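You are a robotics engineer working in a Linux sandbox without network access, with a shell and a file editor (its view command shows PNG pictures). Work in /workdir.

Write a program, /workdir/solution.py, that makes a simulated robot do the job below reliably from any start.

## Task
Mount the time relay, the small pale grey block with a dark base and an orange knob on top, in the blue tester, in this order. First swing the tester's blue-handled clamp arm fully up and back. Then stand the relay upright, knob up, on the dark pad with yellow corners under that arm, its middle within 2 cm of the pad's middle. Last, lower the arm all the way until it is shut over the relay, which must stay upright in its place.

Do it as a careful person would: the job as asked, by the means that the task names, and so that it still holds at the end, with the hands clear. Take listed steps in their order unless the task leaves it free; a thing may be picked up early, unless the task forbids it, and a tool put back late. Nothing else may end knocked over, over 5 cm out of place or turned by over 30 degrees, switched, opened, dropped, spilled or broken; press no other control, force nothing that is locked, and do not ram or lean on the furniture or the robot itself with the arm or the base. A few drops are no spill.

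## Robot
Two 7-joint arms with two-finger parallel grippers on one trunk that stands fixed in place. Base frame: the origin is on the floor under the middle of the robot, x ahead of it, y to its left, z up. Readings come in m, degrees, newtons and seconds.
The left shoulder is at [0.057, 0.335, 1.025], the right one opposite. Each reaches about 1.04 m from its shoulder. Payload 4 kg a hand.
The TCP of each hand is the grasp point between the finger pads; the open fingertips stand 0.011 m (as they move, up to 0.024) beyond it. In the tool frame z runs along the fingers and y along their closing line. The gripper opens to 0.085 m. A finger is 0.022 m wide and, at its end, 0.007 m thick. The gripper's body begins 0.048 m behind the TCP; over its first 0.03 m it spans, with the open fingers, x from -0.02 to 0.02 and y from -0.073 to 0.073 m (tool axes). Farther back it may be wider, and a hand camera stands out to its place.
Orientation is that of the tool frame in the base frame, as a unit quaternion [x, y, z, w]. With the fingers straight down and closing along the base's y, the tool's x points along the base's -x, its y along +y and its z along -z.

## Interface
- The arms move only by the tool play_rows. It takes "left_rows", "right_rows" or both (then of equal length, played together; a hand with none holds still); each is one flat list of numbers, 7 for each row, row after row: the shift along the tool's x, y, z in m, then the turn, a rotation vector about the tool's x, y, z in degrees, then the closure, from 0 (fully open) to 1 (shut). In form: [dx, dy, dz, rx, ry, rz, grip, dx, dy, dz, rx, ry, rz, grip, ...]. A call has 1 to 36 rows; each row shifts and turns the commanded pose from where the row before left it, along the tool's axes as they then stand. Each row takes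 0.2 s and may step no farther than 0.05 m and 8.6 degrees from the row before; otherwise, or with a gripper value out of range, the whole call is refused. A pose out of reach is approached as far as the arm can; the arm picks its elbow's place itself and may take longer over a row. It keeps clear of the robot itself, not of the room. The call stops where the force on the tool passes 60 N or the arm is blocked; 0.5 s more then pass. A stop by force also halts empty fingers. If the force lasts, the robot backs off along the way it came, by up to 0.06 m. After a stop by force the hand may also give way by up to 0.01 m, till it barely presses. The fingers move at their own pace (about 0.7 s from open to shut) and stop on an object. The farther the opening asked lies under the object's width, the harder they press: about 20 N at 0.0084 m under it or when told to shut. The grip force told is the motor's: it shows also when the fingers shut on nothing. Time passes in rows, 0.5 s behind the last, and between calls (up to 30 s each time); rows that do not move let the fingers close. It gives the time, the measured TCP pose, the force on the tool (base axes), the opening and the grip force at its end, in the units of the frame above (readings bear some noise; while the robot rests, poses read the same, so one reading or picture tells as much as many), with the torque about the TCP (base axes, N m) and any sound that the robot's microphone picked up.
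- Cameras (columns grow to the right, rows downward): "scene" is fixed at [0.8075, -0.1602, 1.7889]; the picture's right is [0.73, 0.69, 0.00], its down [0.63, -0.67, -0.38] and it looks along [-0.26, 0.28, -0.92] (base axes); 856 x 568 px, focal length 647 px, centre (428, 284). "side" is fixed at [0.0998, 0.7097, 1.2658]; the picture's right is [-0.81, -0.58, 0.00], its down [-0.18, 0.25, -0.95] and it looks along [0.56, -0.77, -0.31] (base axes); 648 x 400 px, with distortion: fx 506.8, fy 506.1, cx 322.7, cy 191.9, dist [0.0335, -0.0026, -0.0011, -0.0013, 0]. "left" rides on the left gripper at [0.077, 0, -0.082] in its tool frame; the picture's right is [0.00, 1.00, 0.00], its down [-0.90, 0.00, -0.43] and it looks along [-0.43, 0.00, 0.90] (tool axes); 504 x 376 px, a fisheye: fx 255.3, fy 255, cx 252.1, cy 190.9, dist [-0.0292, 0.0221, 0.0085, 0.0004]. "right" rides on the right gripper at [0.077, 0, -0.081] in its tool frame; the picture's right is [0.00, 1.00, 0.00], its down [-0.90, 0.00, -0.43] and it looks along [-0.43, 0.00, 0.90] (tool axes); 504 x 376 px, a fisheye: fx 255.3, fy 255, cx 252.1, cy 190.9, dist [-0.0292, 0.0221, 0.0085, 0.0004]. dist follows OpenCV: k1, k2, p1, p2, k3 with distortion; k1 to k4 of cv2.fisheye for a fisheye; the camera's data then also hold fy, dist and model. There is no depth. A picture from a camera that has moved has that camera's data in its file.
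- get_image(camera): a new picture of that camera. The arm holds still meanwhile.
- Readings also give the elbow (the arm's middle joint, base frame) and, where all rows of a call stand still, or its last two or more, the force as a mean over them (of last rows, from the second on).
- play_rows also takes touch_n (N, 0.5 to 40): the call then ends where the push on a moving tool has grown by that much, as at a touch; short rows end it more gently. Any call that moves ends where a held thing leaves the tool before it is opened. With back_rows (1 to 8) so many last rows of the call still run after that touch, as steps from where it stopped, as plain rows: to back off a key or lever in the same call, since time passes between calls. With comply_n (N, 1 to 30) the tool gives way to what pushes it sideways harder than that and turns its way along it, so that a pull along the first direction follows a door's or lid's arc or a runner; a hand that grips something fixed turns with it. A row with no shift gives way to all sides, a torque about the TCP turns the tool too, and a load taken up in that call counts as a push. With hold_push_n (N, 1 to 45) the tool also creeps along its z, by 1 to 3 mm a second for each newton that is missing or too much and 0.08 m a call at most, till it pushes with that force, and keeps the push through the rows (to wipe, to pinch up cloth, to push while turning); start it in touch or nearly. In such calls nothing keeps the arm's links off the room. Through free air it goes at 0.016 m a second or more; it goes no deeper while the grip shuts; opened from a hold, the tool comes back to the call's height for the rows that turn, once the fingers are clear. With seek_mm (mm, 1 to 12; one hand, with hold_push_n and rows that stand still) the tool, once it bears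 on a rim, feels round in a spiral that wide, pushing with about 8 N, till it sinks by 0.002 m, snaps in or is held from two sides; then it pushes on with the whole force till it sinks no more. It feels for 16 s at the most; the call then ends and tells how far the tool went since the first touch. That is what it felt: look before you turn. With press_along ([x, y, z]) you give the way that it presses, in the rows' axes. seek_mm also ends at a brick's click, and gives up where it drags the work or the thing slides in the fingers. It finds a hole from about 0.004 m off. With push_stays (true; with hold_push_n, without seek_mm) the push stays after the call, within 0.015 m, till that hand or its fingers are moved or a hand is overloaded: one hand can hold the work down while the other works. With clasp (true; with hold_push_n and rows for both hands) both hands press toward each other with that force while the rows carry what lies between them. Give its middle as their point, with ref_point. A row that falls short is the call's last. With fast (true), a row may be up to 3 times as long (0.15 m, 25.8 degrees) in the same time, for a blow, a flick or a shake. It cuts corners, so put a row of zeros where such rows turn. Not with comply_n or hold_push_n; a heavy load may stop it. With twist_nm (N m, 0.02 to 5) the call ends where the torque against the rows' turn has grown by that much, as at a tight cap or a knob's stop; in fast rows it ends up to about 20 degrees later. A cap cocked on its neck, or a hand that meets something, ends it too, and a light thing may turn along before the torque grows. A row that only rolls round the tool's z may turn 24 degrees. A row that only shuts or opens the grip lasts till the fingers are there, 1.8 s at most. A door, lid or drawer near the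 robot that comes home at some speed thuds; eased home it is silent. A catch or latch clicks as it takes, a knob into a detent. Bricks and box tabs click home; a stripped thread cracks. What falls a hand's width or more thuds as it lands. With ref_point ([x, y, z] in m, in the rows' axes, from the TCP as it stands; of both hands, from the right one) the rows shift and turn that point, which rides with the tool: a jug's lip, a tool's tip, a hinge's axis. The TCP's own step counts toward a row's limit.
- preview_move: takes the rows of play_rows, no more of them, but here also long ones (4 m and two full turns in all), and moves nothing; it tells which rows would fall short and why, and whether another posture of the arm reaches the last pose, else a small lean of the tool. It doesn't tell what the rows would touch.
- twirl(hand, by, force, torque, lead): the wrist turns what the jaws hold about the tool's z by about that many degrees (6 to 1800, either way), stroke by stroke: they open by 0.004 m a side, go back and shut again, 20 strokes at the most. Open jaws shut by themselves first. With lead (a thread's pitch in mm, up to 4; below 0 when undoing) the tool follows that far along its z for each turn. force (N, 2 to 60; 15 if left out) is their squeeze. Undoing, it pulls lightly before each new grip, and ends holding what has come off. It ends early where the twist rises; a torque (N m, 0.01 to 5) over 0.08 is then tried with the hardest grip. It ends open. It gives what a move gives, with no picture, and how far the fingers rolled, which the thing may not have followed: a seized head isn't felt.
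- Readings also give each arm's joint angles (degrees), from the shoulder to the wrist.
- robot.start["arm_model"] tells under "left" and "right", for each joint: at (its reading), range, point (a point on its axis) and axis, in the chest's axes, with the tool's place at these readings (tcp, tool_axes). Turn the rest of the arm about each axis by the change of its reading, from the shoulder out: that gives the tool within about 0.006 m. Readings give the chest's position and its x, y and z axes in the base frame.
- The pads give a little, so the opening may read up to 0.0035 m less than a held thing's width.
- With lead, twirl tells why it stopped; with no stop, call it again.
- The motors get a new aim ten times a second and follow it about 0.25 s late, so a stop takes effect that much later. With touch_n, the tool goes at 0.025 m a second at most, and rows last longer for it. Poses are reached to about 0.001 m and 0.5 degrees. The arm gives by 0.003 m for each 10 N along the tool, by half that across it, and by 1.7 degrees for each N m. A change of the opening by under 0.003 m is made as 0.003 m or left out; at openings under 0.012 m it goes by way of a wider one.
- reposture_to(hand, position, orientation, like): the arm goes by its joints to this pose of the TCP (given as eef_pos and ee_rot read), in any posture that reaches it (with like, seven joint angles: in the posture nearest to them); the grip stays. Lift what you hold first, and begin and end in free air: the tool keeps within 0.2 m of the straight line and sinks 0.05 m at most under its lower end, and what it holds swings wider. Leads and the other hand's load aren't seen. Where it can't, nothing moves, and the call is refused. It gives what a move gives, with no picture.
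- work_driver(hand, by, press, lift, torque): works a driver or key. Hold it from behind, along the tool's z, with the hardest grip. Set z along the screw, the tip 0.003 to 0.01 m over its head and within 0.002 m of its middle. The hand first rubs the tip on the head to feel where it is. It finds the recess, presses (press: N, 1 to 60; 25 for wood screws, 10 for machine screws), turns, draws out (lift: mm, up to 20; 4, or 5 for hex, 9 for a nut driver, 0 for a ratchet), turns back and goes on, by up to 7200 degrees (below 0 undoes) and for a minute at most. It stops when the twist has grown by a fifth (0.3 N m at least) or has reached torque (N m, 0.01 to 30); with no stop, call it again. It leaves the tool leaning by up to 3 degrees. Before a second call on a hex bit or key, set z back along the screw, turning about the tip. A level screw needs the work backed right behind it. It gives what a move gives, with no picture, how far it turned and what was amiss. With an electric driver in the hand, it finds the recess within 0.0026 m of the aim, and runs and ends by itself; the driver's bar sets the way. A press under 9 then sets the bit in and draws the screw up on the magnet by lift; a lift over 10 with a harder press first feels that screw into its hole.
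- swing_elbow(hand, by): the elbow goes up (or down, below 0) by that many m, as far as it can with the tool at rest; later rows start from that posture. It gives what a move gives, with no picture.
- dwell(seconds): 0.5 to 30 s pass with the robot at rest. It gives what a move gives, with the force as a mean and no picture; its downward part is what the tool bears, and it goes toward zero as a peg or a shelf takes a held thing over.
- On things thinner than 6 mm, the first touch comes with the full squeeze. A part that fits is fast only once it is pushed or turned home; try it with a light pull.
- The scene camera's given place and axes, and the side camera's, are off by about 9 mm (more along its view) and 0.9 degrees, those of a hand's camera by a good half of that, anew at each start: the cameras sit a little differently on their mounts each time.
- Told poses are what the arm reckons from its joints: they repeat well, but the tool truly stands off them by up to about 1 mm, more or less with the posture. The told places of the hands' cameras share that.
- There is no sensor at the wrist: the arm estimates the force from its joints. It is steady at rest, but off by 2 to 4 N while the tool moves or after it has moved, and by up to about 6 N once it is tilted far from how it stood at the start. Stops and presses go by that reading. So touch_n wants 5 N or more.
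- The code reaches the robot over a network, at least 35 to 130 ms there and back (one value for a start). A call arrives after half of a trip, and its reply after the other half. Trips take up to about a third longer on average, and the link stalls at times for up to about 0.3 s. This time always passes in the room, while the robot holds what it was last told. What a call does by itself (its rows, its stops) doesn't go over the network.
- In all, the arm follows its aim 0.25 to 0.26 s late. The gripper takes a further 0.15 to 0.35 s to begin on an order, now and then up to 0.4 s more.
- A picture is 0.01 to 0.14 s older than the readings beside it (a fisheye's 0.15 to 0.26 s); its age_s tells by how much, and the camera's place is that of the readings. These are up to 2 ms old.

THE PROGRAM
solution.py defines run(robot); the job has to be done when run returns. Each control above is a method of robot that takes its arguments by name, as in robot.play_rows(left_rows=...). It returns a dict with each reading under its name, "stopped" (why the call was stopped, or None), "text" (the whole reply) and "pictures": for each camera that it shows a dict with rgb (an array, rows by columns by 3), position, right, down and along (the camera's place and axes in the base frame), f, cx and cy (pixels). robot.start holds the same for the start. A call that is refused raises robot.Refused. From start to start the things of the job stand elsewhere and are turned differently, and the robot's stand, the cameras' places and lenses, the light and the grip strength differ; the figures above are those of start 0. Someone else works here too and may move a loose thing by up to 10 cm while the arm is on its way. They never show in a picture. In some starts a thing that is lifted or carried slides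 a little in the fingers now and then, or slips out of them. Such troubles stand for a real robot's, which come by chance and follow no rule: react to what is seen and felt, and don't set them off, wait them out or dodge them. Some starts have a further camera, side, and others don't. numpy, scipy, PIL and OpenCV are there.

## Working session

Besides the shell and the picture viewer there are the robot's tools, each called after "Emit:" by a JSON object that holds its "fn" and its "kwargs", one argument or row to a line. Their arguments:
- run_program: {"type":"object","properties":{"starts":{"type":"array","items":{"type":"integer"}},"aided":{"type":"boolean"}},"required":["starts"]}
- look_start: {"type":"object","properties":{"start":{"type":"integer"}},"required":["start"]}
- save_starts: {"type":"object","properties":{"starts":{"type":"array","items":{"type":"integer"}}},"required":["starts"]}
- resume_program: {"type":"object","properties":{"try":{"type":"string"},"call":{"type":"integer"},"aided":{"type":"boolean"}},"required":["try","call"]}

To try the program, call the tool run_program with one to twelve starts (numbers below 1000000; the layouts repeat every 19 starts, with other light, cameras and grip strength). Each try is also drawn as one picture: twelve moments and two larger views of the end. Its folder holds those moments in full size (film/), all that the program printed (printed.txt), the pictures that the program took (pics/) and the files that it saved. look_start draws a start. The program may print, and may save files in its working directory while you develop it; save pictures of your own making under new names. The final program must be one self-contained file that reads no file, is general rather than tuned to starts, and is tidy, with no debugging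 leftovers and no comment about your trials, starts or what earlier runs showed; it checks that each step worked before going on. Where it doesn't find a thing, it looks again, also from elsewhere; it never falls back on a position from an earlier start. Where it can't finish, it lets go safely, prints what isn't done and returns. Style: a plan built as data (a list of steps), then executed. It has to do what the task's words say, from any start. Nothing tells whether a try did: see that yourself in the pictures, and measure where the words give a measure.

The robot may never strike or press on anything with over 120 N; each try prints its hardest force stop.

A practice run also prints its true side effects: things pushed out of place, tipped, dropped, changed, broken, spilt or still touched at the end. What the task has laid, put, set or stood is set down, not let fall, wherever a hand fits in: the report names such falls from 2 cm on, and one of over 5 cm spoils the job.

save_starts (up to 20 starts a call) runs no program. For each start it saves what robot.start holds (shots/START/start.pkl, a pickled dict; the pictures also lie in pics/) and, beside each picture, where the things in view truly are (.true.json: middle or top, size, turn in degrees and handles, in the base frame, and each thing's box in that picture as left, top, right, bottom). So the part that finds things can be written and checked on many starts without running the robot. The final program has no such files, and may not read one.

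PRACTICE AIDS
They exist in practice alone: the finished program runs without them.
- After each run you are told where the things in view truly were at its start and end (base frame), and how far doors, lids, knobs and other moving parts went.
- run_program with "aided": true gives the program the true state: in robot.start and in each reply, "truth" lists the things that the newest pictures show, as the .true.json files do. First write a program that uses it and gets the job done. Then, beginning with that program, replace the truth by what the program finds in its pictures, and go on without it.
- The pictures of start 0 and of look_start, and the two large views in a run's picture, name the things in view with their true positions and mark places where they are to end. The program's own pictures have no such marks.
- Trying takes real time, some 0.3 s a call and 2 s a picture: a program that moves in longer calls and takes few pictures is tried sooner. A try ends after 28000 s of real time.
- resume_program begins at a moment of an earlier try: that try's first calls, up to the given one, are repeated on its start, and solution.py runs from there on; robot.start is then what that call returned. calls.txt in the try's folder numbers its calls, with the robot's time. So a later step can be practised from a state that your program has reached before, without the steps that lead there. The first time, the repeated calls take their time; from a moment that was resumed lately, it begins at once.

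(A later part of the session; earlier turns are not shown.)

```bash
cd /workdir; cat dev/p1_vision.py
```

```text
"""Mount the time relay in the blue tester: open the clamp, stand the relay on the pad, shut the clamp.

Lengths are in metres, angles in degrees.
Tester frame: origin in the middle of the pad, x along the hinge toward the console, y toward the handle.
Relay frame: origin in the middle of its underside, x toward its low terminal ledge.
"""
from collections import namedtuple
from functools import cached_property
from itertools import product

import cv2
import numpy as np
from scipy.ndimage import map_coordinates
from scipy.optimize import least_squares
from scipy.spatial.transform import Rotation

X, Y, Z = np.eye(3)

# The tester's shape; the handle is given from the hinge, with the clamp shut.
PAD_HALF = np.array([0.055, 0.040, 0.0])
PAD_MARKS = np.array([[x, y, 0.0] for x in (-0.0502, 0.0502) for y in (-0.0339, 0.0339)])
PAD_OVER_BENCH = 0.012
HINGE = np.array([0.038, -0.065, 0.070])
HANDLE = np.array([0.0, 0.137, 0.037])
HANDLE_AXIS = np.array([0.0, 0.949, 0.316])
HANDLE_WIDTH = 0.018
CLAMP_OPEN = 80.0

# The relay's shape.
RELAY_WIDTH = 0.056
FACE_X, FACE_Y, FACE_Z = (-0.0415, 0.0145), 0.027, 0.060
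LEDGE_X, LEDGE_Y, LEDGE_Z = (0.0145, 0.0415), 0.0275, 0.029
TERMINALS = np.array([[0.0315, y, 0.030] for y in (-0.018, -0.006, 0.006, 0.018)])
KNOB = np.array([-0.015, 0.0, 0.071])
RELAY_MIDDLE = np.array([0.0, 0.0, 0.030])


class Trouble(Exception):
    """A step did not work out."""


# ---------------------------------------------------------------- geometry

class Pose:
    """A place and an orientation."""

    def __init__(self, place=(0, 0, 0), turn=None):
        self.place = np.array(place, float)
        self.turn = Rotation.identity() if turn is None else turn

    def __call__(self, points):
        return np.asarray(points) @ self.turn.as_matrix().T + self.place

    def __mul__(self, other):
        return Pose(self(other.place), self.turn * other.turn)

    def inverse(self):
        return Pose(-self.turn.inv().apply(self.place), self.turn.inv())

    def shifted(self, by):
        return Pose(self.place + by, self.turn)

    def backed(self, by):
        return Pose(self(-by * Z), self.turn)

    @property
    def yaw(self):
        return bearing(self.turn.apply(X))

    @property
    def tilt(self):
        return np.degrees(np.arccos(np.clip(self.turn.apply(Z)[2], -1, 1)))


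def about(axis, angle):
    return Rotation.from_rotvec(np.multiply.outer(angle, axis), degrees=True)


def turned(turns, points):
    """All the points under each of the turns."""
    return np.einsum("tij,pj->tpi", turns.as_matrix(), points)


def unit(vectors):
    return vectors / np.linalg.norm(vectors, axis=-1, keepdims=True)


def bearing(vector):
    return np.degrees(np.arctan2(vector[1], vector[0]))


def outline(xs, y, z, counts):
    """Points along a level rectangle's front, back and two sides, with their outward normals."""
    sides = [([xs[0], -y, z], [xs[0], y, z], -X), ([xs[1], -y, z], [xs[1], y, z], X),
             ([xs[0], -y, z], [xs[1], -y, z], -Y), ([xs[0], y, z], [xs[1], y, z], Y)]
    pairs = [(point, normal) for (a, b, normal), count in zip(sides, counts)
             for point in np.linspace(a, b, count + 2)[1:-1]]
    return np.array(pairs).transpose(1, 0, 2)


# ---------------------------------------------------------------- seeing

class View:
    """A picture with its camera; `mount` corrects the camera's place (m) and axes (rad)."""

    def __init__(self, picture, mount=np.zeros(6)):
        axes = np.column_stack([picture[name] for name in ("right", "down", "along")])
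        self.picture = picture
        self.origin = picture["position"] + axes @ mount[:3]
        self.axes = axes @ Rotation.from_rotvec(mount[3:]).as_matrix()
        self.centre = np.array([picture["cx"], picture["cy"]])
        self.focal = np.array([picture["f"], picture.get("fy", picture["f"])])

    def spread(self, angle):
        """How far from the picture's centre, in focal lengths, a ray at this angle (rad) lands."""
        if self.picture.get("model") == "fisheye":
            return angle * np.polyval([*self.picture["dist"][::-1], 1], angle ** 2)
        return np.tan(np.minimum(angle, 1.5))

    def project(self, points):
        local = (points - self.origin) @ self.axes
        aside = np.hypot(local[..., 0], local[..., 1]) + 1e-12
        scale = self.spread(np.arctan2(aside, local[..., 2])) / aside
        return self.centre + self.focal * local[..., :2] * scale[..., None]

    def ray(self, pixel):
        offset = (pixel - self.centre) / self.focal + 1e-12
        angles = np.linspace(0, 1.5, 600)
        angle = np.interp(np.linalg.norm(offset), self.spread(angles), angles)
        return self.axes @ [*np.sin(angle) * unit(offset), np.cos(angle)]

    def at_height(self, pixel, height):
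        ray = self.ray(pixel)
        return self.origin + np.multiply.outer((height - self.origin[2]) / min(ray[2], -1e-3), ray)

    def pixel_size(self, point):
        return np.linalg.norm(point - self.origin) / self.focal[0]

    def sample(self, layer, points):
        pixels = self.project(points)
        return map_coordinates(layer, [pixels[..., 1], pixels[..., 0]], order=1, mode="nearest")

    @cached_property
    def colours(self):
        return cv2.GaussianBlur(np.float32(self.picture["rgb"]), (0, 0), 0.7).transpose(2, 0, 1)

    @cached_property
    def bright(self):
        return self.colours.max(0)

    @cached_property
    def pale(self):
        return self.colours.min(0)

    @cached_property
    def blue(self):
        r, g, b = self.colours
        return np.float32((b - r > 0.5 * b) & (b - g > 0.38 * b) & (b > 40))

    @cached_property
    def orange(self):
        r, g, b = self.colours
        hue = (g - b) / np.maximum(r - b, 1)
        return np.float32((r - b > 0.45 * r) & (hue > 0.17) & (hue < 0.62) & (r > 60))

    @cached_property
    def yellow(self):
        """How much yellower thin marks are than what surrounds them."""
        r, g, b = self.colours
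        tint = np.maximum(np.minimum(r, g) - b - 0.7 * np.abs(r - g), -8)
        return cv2.morphologyEx(tint, cv2.MORPH_TOPHAT, np.ones((13, 13), np.uint8))


def blobs(mask, least_area):
    """The middle and the area of each patch of a mask."""
    joined = cv2.morphologyEx(np.uint8(mask), cv2.MORPH_CLOSE, np.ones((3, 3), np.uint8))
    _, _, stats, middles = cv2.connectedComponentsWithStats(joined)
    return [(middle, area) for middle, area in zip(middles[1:], stats[1:, cv2.CC_STAT_AREA]) if area >= least_area]


def contrast(light, dark):
    """How much lighter one level is than another (-1 to 1), whatever the exposure."""
    return np.tanh(np.log((light + 10) / (dark + 10)) / 0.45)


def spot_tester(view):
    """The tester's rough pose: a blue handle with a dark, yellow-cornered pad under it. None if not seen."""
    rim, outward = outline((-PAD_HALF[0], PAD_HALF[0]), PAD_HALF[1], 0, (5, 3, 6, 6))
    probes = np.vstack([PAD_MARKS, rim + 0.004 * outward, rim - 0.004 * outward]) - HINGE - HANDLE
    turns = about(Z, np.arange(-180, 180, 1.5))
    spokes = turned(turns, probes)
    nudges = np.array(list(product((-0.004, 0, 0.004), (-0.004, 0, 0.004), [0])))
    best, best_score = None, 0.42
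    for middle, area in blobs(view.blue, 40):
        # The handle's apparent size bounds how far away it is.
        distance = view.focal[0] * 0.031 / np.sqrt(area)
        if distance > 2.2:
            continue
        reach = 2 * int(np.ceil(0.002 * view.focal[0] / distance)) + 1
        marks = cv2.blur(cv2.dilate(view.yellow, np.ones((reach, reach), np.uint8)), (reach, reach))

        def rate(handles):
            points = handles[:, None, None] + spokes
            outside, inside = np.split(view.sample(view.bright, points[:, :, 4:]), 2, axis=-1)
            corners = np.tanh(np.maximum(view.sample(marks, points[:, :, :4]) - 8, 0) / 30).mean(-1)
            return np.sqrt(corners * np.maximum(contrast(outside, inside).mean(-1), 0))

        handles = view.origin + np.outer(distance * np.arange(0.6, 1.3, 0.01), view.ray(middle))
        handles = (handles[np.argsort(rate(handles).max(1))[-8:], None] + nudges).reshape(-1, 3)
        scores = rate(handles)
        h, t = np.unravel_index(scores.argmax(), scores.shape)
        if scores[h, t] > best_score:
            best, best_score = Pose(handles[h], turns[t]) * Pose(-HINGE - HANDLE), scores[h, t]
            best.score = best_score  #DEV
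    return best


def pad_marks(view, tester):
    """The pixels of those yellow corner marks that show whole, by their index in PAD_MARKS."""
    step, half = 0.0005, 19
    grid = np.mgrid[-160:161, -130:131, 0:1][..., 0].transpose(1, 2, 0) * step
    flat = np.maximum(view.sample(view.yellow, tester(grid)) - 12, 0)
    cells = np.int32(np.round(PAD_MARKS[:, :2] / step)) + [160, 130]
    smooth = cv2.GaussianBlur(flat, (0, 0), 6)
    shift = max(product(range(-32, 33, 2), repeat=2), key=lambda s: np.sqrt(smooth[tuple((cells + s).T)]).sum())
    found = {}
    for index, (row, column) in enumerate(cells + shift):
        window = np.s_[row - half:row + half + 1, column - half:column + half + 1]
        weight = flat[window]
        lit = grid[window][weight > max(0.25 * weight.max(), 2)]
        if len(lit) and np.all(np.ptp(lit, axis=0)[:2] > [0.007, 0.010]):
            found[index] = view.project(tester(np.tensordot(weight, grid[window], 2) / weight.sum()))
    return found


def adjust(sightings, tester):
    """The tester's pose and the hand camera's mount that agree with marks seen from several sides."""
    def pose(values):
        return Pose(values[:3], about(Z, np.degrees(values[3])))

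    def misses(values):
        pixels = [View(picture, values[4:]).project(pose(values)(PAD_MARKS[list(marks)])) - list(marks.values())
                  for picture, marks in sightings]
        return np.concatenate([np.vstack(pixels).ravel() / 0.5, values[4:7] / 0.004, values[7:] / 0.008])

    fit = least_squares(misses, [*tester.place, np.radians(tester.yaw), *np.zeros(6)], loss="soft_l1", x_scale=0.01)
    return pose(fit.x), fit.x[4:], 0.5 * np.mean(np.abs(fit.fun[:-6]))


def clamp_angle(view, tester):
    """How far the clamp stands open, from where its blue handle shows. None if it does not show."""
    angles = np.arange(-6, CLAMP_OPEN + 6.1, 0.25)
    along = HANDLE + np.outer(np.linspace(-0.022, 0.022, 7), HANDLE_AXIS)
    spine = tester(HINGE + turned(about(X, angles), along))
    across = unit(np.cross(spine[:, -1:] - spine[:, :1], spine - view.origin))

    def cover(offsets):
        return np.mean([view.sample(view.blue, spine + sign * offset * HANDLE_WIDTH * across)
                        for offset in offsets for sign in (-1, 1)], axis=(0, 2))

    scores = cover((0.1, 0.2, 0.3, 0.4, 0.47)) - 0.5 * cover((0.53, 0.6, 0.7, 0.8))
    return angles[scores > scores.max() - 0.01].mean() if scores.max() > 0.45 else None


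FACE_RIM = outline(FACE_X, FACE_Y, FACE_Z, (9, 9, 9, 9))
RIM, OUTWARD = np.concatenate([FACE_RIM, outline(LEDGE_X, LEDGE_Y, LEDGE_Z, (0, 7, 4, 4))], axis=1)
ON_FACE = np.arange(len(RIM)) < FACE_RIM.shape[1]


def rim_levels(view, inner, outer):
    """For each rim point, the level on its light side and on its dark side: the face is pale, the ledge dark."""
    face, ledge = np.s_[..., ON_FACE, :], np.s_[..., ~ON_FACE, :]
    return (np.concatenate([view.sample(view.pale, inner[face]), view.sample(view.bright, outer[ledge])], axis=-1),
            np.concatenate([view.sample(view.pale, outer[face]), view.sample(view.bright, inner[ledge])], axis=-1))


def fit_relay(view, relay):
    """Draw a guessed pose onto the relay's edges; gives the pose and the share of its face's rim that fits."""
    guess, probe = relay, max(0.0008, view.pixel_size(relay(KNOB)))
    for span in (0.005, 0.003, 0.002):
        offsets = np.linspace(-span, span, 41)
        points = RIM + offsets[:, None, None] * OUTWARD
        light, dark = rim_levels(view, relay(points - probe * OUTWARD), relay(points + probe * OUTWARD))
        edges = relay(RIM + offsets[(light - dark).argmax(0), None] * OUTWARD)
        eye = relay.inverse()(view.origin)
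        crossing = RIM + (eye - RIM) * ((FACE_Z - RIM[:, 2]) / (eye[2] - RIM[:, 2]))[:, None]
        hidden = (crossing[:, 0] < FACE_X[1] + 0.003) & (np.abs(crossing[:, 1]) < FACE_Y + 0.003)
        used = (contrast(light, dark).max(0) > 0.12) & (ON_FACE | ~hidden)

        def varied(values):
            return guess * Pose(KNOB + values[:3], Rotation.from_rotvec(values[3:])) * Pose(-KNOB)

        def misses(values):
            back = varied(values).inverse()
            start, seen = back(view.origin), back(edges)
            level = start + (seen - start) * ((RIM[:, 2] - start[2]) / (seen[:, 2] - start[2]))[:, None]
            gaps = used * np.sum((level - RIM) * OUTWARD, axis=1) / (0.5 * probe)
            return np.concatenate([gaps, values[2:5] / [0.01, 0.04, 0.04]])

        fit = least_squares(misses, np.zeros(6), loss="soft_l1", x_scale=0.01)
        relay = varied(fit.x)
    return relay, np.mean((used & (np.abs(fit.fun[:len(RIM)]) < 2))[ON_FACE])


def spot_relay(view, height, turns=about(Z, np.arange(-180, 180, 5))):
    """The relay's pose, given about how high its underside is and how it may be turned. None if not seen."""
    inner, outer, screws, beside = (turned(turns, points - KNOB) for points in (
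        RIM - 0.003 * OUTWARD, RIM + 0.003 * OUTWARD, TERMINALS, TERMINALS + 0.007 * X))
    nudges = np.array(list(product((-0.003, 0, 0.003), (-0.003, 0, 0.003), [0])))
    best, best_share = None, 0.6
    for middle, area in blobs(view.orange, 20):
        knobs = view.at_height(middle, height + KNOB[2] + np.linspace(-0.016, 0.016, 5))
        if not 0.013 < np.sqrt(area) * view.pixel_size(knobs[2]) < 0.032:
            continue
        knobs = (knobs[:, None] + nudges).reshape(-1, 1, 1, 3)
        terminals = contrast(view.sample(view.pale, knobs + screws), view.sample(view.bright, knobs + beside))
        scores = contrast(*rim_levels(view, knobs + inner, knobs + outer)).mean(-1) + 0.15 * terminals.mean(-1)
        k, t = np.unravel_index(scores.argmax(), scores.shape)
        if scores[k, t] > 0.25:
            relay, share = fit_relay(view, Pose(knobs[k, 0, 0], turns[t]) * Pose(-KNOB))
            if share > best_share:
                best, best_share = relay, share
                best.score = (round(float(scores[k, t]), 2), round(float(share), 2))  #DEV
    return best
```

```bash
cd /workdir; cat dev/p2_motion.py; cat dev/p3_log.py; cat dev/build.sh
```

```text
# ---------------------------------------------------------------- moving

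FULL_GAP = 0.085
WORK_POSTURE = [0, 45, -35, 90, -50, -35, 50]  # elbow up and out, hand camera on top


def pointing(heading, pitch):
    """The hand's orientation with its fingers along a heading, pitched down, and its camera on top."""
    return Rotation.from_euler("ZY", [heading, pitch], degrees=True) * Rotation.from_matrix(np.column_stack([Z, -Y, X]))


class Arm:
    """One arm, moved through poses given in the base frame."""

    def __init__(self, robot, side):
        self.robot, self.side, self.reading = robot, side, robot.start
        self.aim = self.pose
        self.closure = 0.0
        self.mount = np.zeros(6)
        model = robot.start["arm_model"][side]
        shoulder, elbow, wrist = np.array(model["point"])[[1, 3, 5]]
        self.shoulder = robot.start["chest position"] + shoulder @ np.array(robot.start["chest axes"])
        self.span = np.linalg.norm(elbow - shoulder) + np.linalg.norm(wrist - elbow)
        self.hand_length = np.linalg.norm(model["tcp"] - wrist)
        camera = robot.start["pictures"][side]
        self.lens = self.pose.inverse()(camera["position"])
        self.gaze = self.pose.turn.inv().apply(np.array(camera["along"]))

    def read(self, name):
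        return np.array(self.reading[f"{self.side}_{name}"])

    @property
    def pose(self):
        return Pose(self.read("eef_pos"), Rotation.from_quat(self.read("ee_rot")))

    def holds(self, width):
        return abs(self.read("finger_gap") - width) < 0.007 and self.read("finger_force") > 5

    def stretch(self, pose):
        """How much of the arm's length this pose takes."""
        return np.linalg.norm(pose.backed(self.hand_length).place - self.shoulder) / self.span

    def watching(self, target, turn, distance):
        """The pose that has the target in the middle of the hand camera's picture."""
        return Pose(target - turn.apply(self.lens + distance * self.gaze), turn)

    def move(self, *poses, step=0.04, **options):
        """Go straight from pose to pose; gives why the arm was stopped, or None."""
        rows = []
        for pose in poses:
            leg = self.aim.inverse() * pose
            spin = leg.turn.as_rotvec(degrees=True)
            count = int(np.ceil(max(np.linalg.norm(leg.place) / step, np.linalg.norm(spin) / 8, 1)))
            for done in range(count):
                shift = Rotation.from_rotvec(-spin * done / count, degrees=True).apply(leg.place / count)
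                rows.append([*shift, *spin / count, self.closure])
            self.aim = pose
        for first in range(0, len(rows), 36):
            batch = np.ravel(rows[first:first + 36]).tolist()
            self.reading = self.robot.play_rows(**{f"{self.side}_rows": batch}, **options)
            if self.reading["stopped"]:
                self.aim = self.pose
                break
        return self.reading["stopped"]

    def go(self, *poses, **options):
        """A move that has to arrive."""
        stopped = self.move(*poses, **options)
        if stopped or np.linalg.norm(self.pose.place - self.aim.place) > 0.006:
            self.aim = self.pose
            raise Trouble(stopped or "the hand did not get where it was sent")

    def jaws(self, gap):
        self.closure = 1 - gap / FULL_GAP
        self.reading = self.robot.play_rows(**{f"{self.side}_rows": [0] * 6 + [float(self.closure)]})

    def reposture(self, pose):
        self.reading = self.robot.reposture_to(hand=self.side, position=pose.place.tolist(),
                                               orientation=pose.turn.as_quat().tolist(), like=WORK_POSTURE)
        self.aim = self.pose
        if self.reading["stopped"]:
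            raise Trouble(self.reading["stopped"])

    def look(self):
        """A hand camera picture; pictures lag the readings, so the arm comes to rest first."""
        self.reading = self.robot.dwell(seconds=0.5)
        return View(self.robot.get_image(camera=self.side)["pictures"][self.side], self.mount)


class Job:
    """The robot, and what is known so far."""

    def __init__(self, robot):
        self.robot = robot
        self.arm, self.idle = Arm(robot, "left"), Arm(robot, "right")
        self.tester = None
        self.clamp = None
        self.relay = None
        self.hold = None  # the relay's pose in the hand

    @property
    def bench(self):
        return self.tester.place[2] - PAD_OVER_BENCH

    def room_views(self):
        """New pictures from the fixed cameras, taken as they are needed."""
        for name in ("scene", "side"):
            if name in self.robot.start["pictures"]:
                yield View(self.robot.get_image(camera=name)["pictures"][name])


# ---------------------------------------------------------------- the tester

def find_tester(job):
    def views():
        yield View(job.robot.start["pictures"]["scene"])
        yield from job.room_views()
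        for arm in (job.arm, job.idle):
            lookout = arm.shoulder + [0.45, 0, 0.12]
            inward = -np.sign(arm.shoulder[1])
            arm.reposture(Pose(lookout, pointing(40 * inward, 25)))
            yield arm.look()
            arm.go(Pose(lookout + [0.1, 0.15 * inward, 0], pointing(20 * inward, 35)))
            yield arm.look()
            yield from job.room_views()

    job.tester = next(filter(None, map(spot_tester, views())), None)
    if job.tester is None:
        raise Trouble("no blue handle over a pad is to be seen")
    handle = job.tester(HINGE + HANDLE)
    job.arm, job.idle = sorted((job.arm, job.idle), key=lambda arm: np.linalg.norm(handle - arm.shoulder))


def park_idle_arm(job):
    arm = job.idle
    arm.go(Pose(arm.shoulder + [0.34, 0.13 * np.sign(arm.shoulder[1]), 0.17], arm.aim.turn))


def measure_tester(job):
    """Look at the pad from several sides; that fixes both its pose and how the hand camera sits."""
    arm, sightings = job.arm, []
    side = np.sign(arm.shoulder[1])

    def viewpoint(heading, pitch, roll, distance):
        turn = job.tester.turn * pointing(heading * side, pitch) * about(Z, roll * side)
        return arm.watching(job.tester.place, turn, distance)

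    arm.reposture(viewpoint(-10, 35, 0, 0.34).shifted(0.08 * Z))
    job.tester = spot_tester(arm.look()) or job.tester
    for place in [(-5, 42, 0, 0.30), (-40, 27, 15, 0.32), (-15, 40, -55, 0.30), (-5, 22, 0, 0.31)]:
        arm.go(viewpoint(*place))
        view = arm.look()
        if not sightings:
            job.tester = spot_tester(view) or job.tester
        marks = pad_marks(view, job.tester)
        if len(marks) >= 3:
            sightings.append((view.picture, marks))
            job.tester, arm.mount, miss = adjust(sightings, job.tester)
    if len(sightings) < 3 or miss > 0.8:
        arm.mount = np.zeros(6)
        raise Trouble("the pad's corners are not seen clearly")
    job.clamp = clamp_angle(view, job.tester)
    if job.clamp is None:
        raise Trouble("the blue handle is not seen over this pad")


def read_clamp(job):
    """Measure the clamp's angle from in front of the tester; gives the view."""
    for heading, pitch in ((-10, 15), (-30, 22)):
        turn = job.tester.turn * pointing(heading * np.sign(job.arm.shoulder[1]), pitch)
        job.arm.go(job.arm.watching(job.tester([HINGE[0], 0, 0.11]), turn, 0.25))
        view = job.arm.look()
        angle = clamp_angle(view, job.tester)
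        if angle is not None:
            job.clamp = angle
            return view
    raise Trouble("the blue handle is not to be seen")


def free_catch(job):
    """Ease the clamp out of its catch by rolling the wrist, one finger under the handle and one on the bar.

    The outstretched arm can lift only a few newtons; the wrist has the torque to spare.
    """
    def lever(angle, slack):
        return job.tester * Pose(HINGE, about(X, angle)) * Pose([0.003, 0.104, 0.017], about(X, -slack) * pointing(-10, 20))

    if job.clamp > 12:
        return
    arm = job.arm
    arm.closure = 0.0
    arm.go(lever(0, 17).backed(0.07))
    arm.go(lever(0, 17), step=0.015)
    stopped = arm.move(lever(0, 5), *(lever(angle, 0) for angle in range(2, 14, 2)), lever(18, 4), lever(25, 6))
    if stopped:
        arm.move(lever(0, 17))
        raise Trouble(stopped)
    arm.go(lever(25, 17), lever(25, 17).backed(0.07), step=0.02)
    read_clamp(job)
    if job.clamp <= 12:
        raise Trouble("the clamp stays in its catch")


def swing_clamp(job, end):
    """Take the handle loosely between the fingers and lead it round the hinge, up against its stop."""
    arm = job.arm
    fingers = pointing(-20 * np.sign(arm.shoulder[1]), 14).apply(Z)

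    def fork(angle):
        swung = Pose(HINGE, about(X, angle))
        closing = unit(np.cross(fingers, swung.turn.apply(HANDLE_AXIS)))
        turn = Rotation.from_matrix(np.column_stack([np.cross(closing, fingers), closing, fingers]))
        return job.tester * Pose(swung(HANDLE), turn).backed(0.004)

    start = np.clip(job.clamp, 0, CLAMP_OPEN)
    onward = 1 if end > 0 else -1
    arm.closure = 0.4
    arm.go(fork(start).backed(0.07))
    arm.go(fork(start), step=0.02)
    arm.jaws(HANDLE_WIDTH - 0.003)
    if not arm.holds(HANDLE_WIDTH):
        raise Trouble("the fingers missed the handle")
    arm.jaws(HANDLE_WIDTH + 0.004)
    slow_from = end - onward * min(12, abs(end - start))
    angles = [*np.arange(start, slow_from, 5 * onward), *np.linspace(slow_from, end + 3.5 * onward, 9)]
    stopped = arm.move(*map(fork, angles), fork(angles[-1]), fork(end))
    if stopped:
        raise Trouble(stopped)
    arm.jaws(0.05)
    arm.go(fork(end).backed(0.07), step=0.02)
    read_clamp(job)
    if abs(job.clamp - end) > 2.5:
        raise Trouble(f"the clamp stands at {job.clamp:.0f} degrees, not at {end:.0f}")


def open_clamp(job):
    swing_clamp(job, CLAMP_OPEN)


def shut_clamp(job):
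    swing_clamp(job, 0.0)


# ---------------------------------------------------------------- the relay

GRIP_POINT = np.array([-0.021, 0.0, 0.051])  # shallow, so that the pads bear on the block and the knuckles do not
RELAY_GAP = 0.072  # narrow, to fit between the relay and its neighbours
CARRY_HEIGHT = 0.016  # over the pad


def over(job, knob, height):
    """The pose that has the hand camera straight over a point."""
    for pitch in (45, 40, 35, 30):
        turn = job.tester.turn * pointing(0, pitch)
        pose = Pose(knob + height * Z - turn.apply(job.arm.lens), turn)
        if job.arm.stretch(pose) < 0.96:
            break
    return pose


def near(turn, axis, span):
    """Orientations round a given one, about one of its own axes."""
    return turn * about(axis, np.arange(-span, span + 1, 5))


def find_relay(job):
    """Find the relay from afar, then measure it from straight above."""
    arm = job.arm

    def views():
        yield arm.look()
        yield from job.room_views()
        for aside in (0.1, 0.3, -0.1):
            arm.go(over(job, job.tester([-0.22, aside, 0]), 0.38))
            yield arm.look()
            yield from job.room_views()

    arm.closure = 0.0
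    for view in views():
        relay = spot_relay(view, job.bench + 0.005)
        for _ in range(4):
            if relay is None:
                break
            knob = view.at_height(view.project(relay(KNOB)), job.bench + KNOB[2])
            arm.go(over(job, knob, 0.21))
            view = arm.look()
            relay = spot_relay(view, job.bench + 0.005)
            if relay and np.linalg.norm((relay(KNOB) - view.origin)[:2]) < 0.025:
                job.relay = relay
                return
    raise Trouble("the relay is not to be seen")


def grip_relay(job):
    arm = job.arm
    holds = [Pose(GRIP_POINT, pointing(0, pitch)) for pitch in (45, 42, 39, 36, 33)]
    grip = next((hold for hold in holds if max(arm.stretch(at * hold) for at in (job.relay, job.tester)) < 0.955), None)
    if grip is None:
        raise Trouble("the relay is out of reach")

    def confirm(within):
        seen = spot_relay(arm.look(), job.relay.place[2], near(job.relay.turn, Z, 45))
        if seen is None or np.linalg.norm(seen(GRIP_POINT) - job.relay(GRIP_POINT)) > within:
            raise Trouble("the relay is no longer where it was")
        job.relay = seen

    def ready():
        return job.relay * grip.shifted([-0.015, 0, 0.06])

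    arm.closure = 1 - RELAY_GAP / FULL_GAP
    arm.go(ready(), step=0.025)
    confirm(0.012)
    arm.go(ready(), job.relay * grip, step=0.005, touch_n=10)
    confirm(0.007)
    arm.jaws(0)
    if not arm.holds(RELAY_WIDTH):
        raise Trouble("the fingers did not close on the relay")
    job.hold = grip.inverse()


def check_hold(job):
    """See how the relay sits in the fingers now."""
    view = job.arm.look()
    if not job.arm.holds(RELAY_WIDTH):
        raise Trouble("the relay slipped out of the fingers")
    expected = job.arm.pose * job.hold
    seen = spot_relay(view, expected.place[2], near(expected.turn, Y, 30))
    if seen is None or seen.tilt > 20:
        raise Trouble("the relay sits badly in the fingers")
    job.hold = job.arm.pose.inverse() * seen


def carry_relay(job):
    """Carry it low, and bring it in from the front, under the raised contact block."""
    arm = job.arm

    def carrying(place):
        return job.tester * Pose([*place[:2], CARRY_HEIGHT]) * job.hold.inverse()

    rise = job.tester.place[2] + CARRY_HEIGHT - job.relay.place[2]
    arm.go(arm.aim.shifted(rise * Z), step=0.008)
    for stop in ([-0.075, 0], [0, 0]):
        check_hold(job)
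        arm.go(carrying(stop), step=0.02)


def set_relay_down(job):
    arm = job.arm
    check_hold(job)
    seated = job.tester * job.hold.inverse()
    arm.go(Pose([*seated.place[:2], max(arm.aim.place[2], seated.place[2] + 0.006)], seated.turn), step=0.005)
    arm.move(seated.shifted(-0.003 * Z), step=0.002, touch_n=8)
    if arm.pose.place[2] - seated.place[2] > 0.008:
        raise Trouble("the relay came to rest too high")
    arm.jaws(RELAY_GAP)
    job.hold = None
    arm.go(arm.aim.backed(0.06), step=0.015)


def check_relay(job):
    job.arm.go(over(job, job.tester(KNOB - 0.04 * X), 0.19))
    relay = spot_relay(job.arm.look(), job.tester.place[2], near(job.tester.turn, Z, 40))
    if relay is None:
        raise Trouble("the relay is not seen on the pad")
    off = job.tester.inverse()(relay(RELAY_MIDDLE)) - RELAY_MIDDLE
    if np.linalg.norm(off) > 0.011 or relay.tilt > 8:
        raise Trouble("the relay does not stand in the middle of the pad")


def withdraw(job):
    job.arm.go(job.arm.aim.backed(0.1).shifted(0.05 * Z))


def let_go(job):
    """Set down what is held, open the fingers and draw the hand back."""
    arm = job.arm
    if job.hold is not None and arm.holds(RELAY_WIDTH):
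        drop = (arm.pose * job.hold).place[2] - job.bench
        arm.move(arm.aim.shifted(-(drop + 0.003) * Z), step=0.002, touch_n=8)
    job.hold = None
    if arm.read("finger_gap") < RELAY_GAP - 0.003:
        arm.jaws(RELAY_GAP)
    if job.clamp is not None:
        arm.move(arm.aim.backed(0.07), step=0.015)


# ---------------------------------------------------------------- the plan

Step = namedtuple("Step", "name action back_to")
TRIES = 6

PLAN = [
    Step("find the tester", find_tester, find_tester),
    Step("move the idle arm aside", park_idle_arm, park_idle_arm),
    Step("measure the tester", measure_tester, find_tester),
    Step("free the clamp from its catch", free_catch, free_catch),
    Step("swing the clamp fully open", open_clamp, free_catch),
    Step("find the relay", find_relay, find_relay),
    Step("grip the relay", grip_relay, find_relay),
    Step("carry the relay to the pad", carry_relay, find_relay),
    Step("stand the relay on the pad", set_relay_down, find_relay),
    Step("check the relay's place", check_relay, find_relay),
    Step("shut the clamp", shut_clamp, shut_clamp),
    Step("check the clamped relay", check_relay, free_catch),
    Step("take the hand away", withdraw, withdraw),
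]


def run(robot):
    job = Job(robot)
    failures = [0] * len(PLAN)
    at = 0
    while at < len(PLAN):
        step = PLAN[at]
        try:
            step.action(job)
            at += 1
        except (Trouble, robot.Refused) as trouble:
            print(f"Could not {step.name}: {trouble}")
            let_go(job)
            failures[at] += 1
            if failures[at] == TRIES:
                print("Not done: " + "; ".join(left.name for left in PLAN[at:]))
                return
            at = [earlier.action for earlier in PLAN].index(step.back_to)
    print("The relay stands on the pad and the clamp is shut.")


# ======== development logging
_log = None
def _w(*a):
    global _log
    if _log is None: _log = open('log.txt', 'w')
    print(*a, file=_log, flush=True)
def _fmt(v):
    if isinstance(v, Pose): return f"P{np.round(v.place, 4).tolist()} yaw {v.yaw:.1f} tilt {v.tilt:.1f} {getattr(v, 'score', '')}"
    if isinstance(v, tuple): return ' '.join(map(_fmt, v))
    if isinstance(v, dict): return str(list(v))
    return str(None if v is None else np.round(v, 4).tolist())
def _wrap(name):
    f = globals()[name]
    def g(*a, **k):
        r = f(*a, **k); _w('    >', name, _fmt(r)); return r
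    globals()[name] = g
for _n in ('spot_tester', 'pad_marks', 'adjust', 'clamp_angle', 'spot_relay'): _wrap(_n)
class _Spy:
    def __init__(s, r): s._r = r; s.start = r.start; s.Refused = r.Refused; s.n = 0; s.shots = []
    def __getattr__(s, name):
        import inspect, pickle
        def call(**k):
            names = [f.function for f in inspect.stack(0)]
            tag = names[names.index('run') - 1]
            r = getattr(s._r, name)(**k); s.n += 1
            tr = {t['name']: t for t in r.get('truth', [])}
            t = ' '.join([str(tr[n].get('now', '')) + (f"{tr[n]['centre']} {tr[n]['yaw']} {tr[n]['tilt']}" if 'yaw' in tr[n] else '') for n in ('timer tester clamp', 'grey time relay') if n in tr])
            if name == 'get_image':
                _w(s.n, tag, 'IMG', len(s.shots), k['camera'], t); s.shots.append({'pictures': r['pictures'], 'tag': tag, 'truth': tr})
            elif name != 'dwell' and 'time_s' in r:
                h = k.get('hand') or ('left' if 'left_rows' in k else 'right')
                _w(s.n, tag, name[:4], r['time_s'], h[0], r[h + '_eef_pos'], 'F', r[h + '_ft_force'], 'g', r[h + '_finger_gap'], r[h + '_finger_force'], 'J', [round(j) for j in r[h + '_joint angles']], 'ez', round(r[h + '_elbow'][2], 2), r.get('heard', ''), r['stopped'] or '', t)
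            return r
        return call
_run = run
def run(robot):
    import pickle
    spy = _Spy(robot)
    try: _run(spy)
    finally: pickle.dump(spy.shots, open('shots.pkl', 'wb'))
cd /workdir
if [ "$1" = final ]; then cat dev/p1_vision.py dev/p2_motion.py | grep -v '#DEV' > solution.py; else cat dev/p1_vision.py dev/p2_motion.py $2 dev/p3_log.py > solution.py; fi
python3 -B -c "import solution"
```

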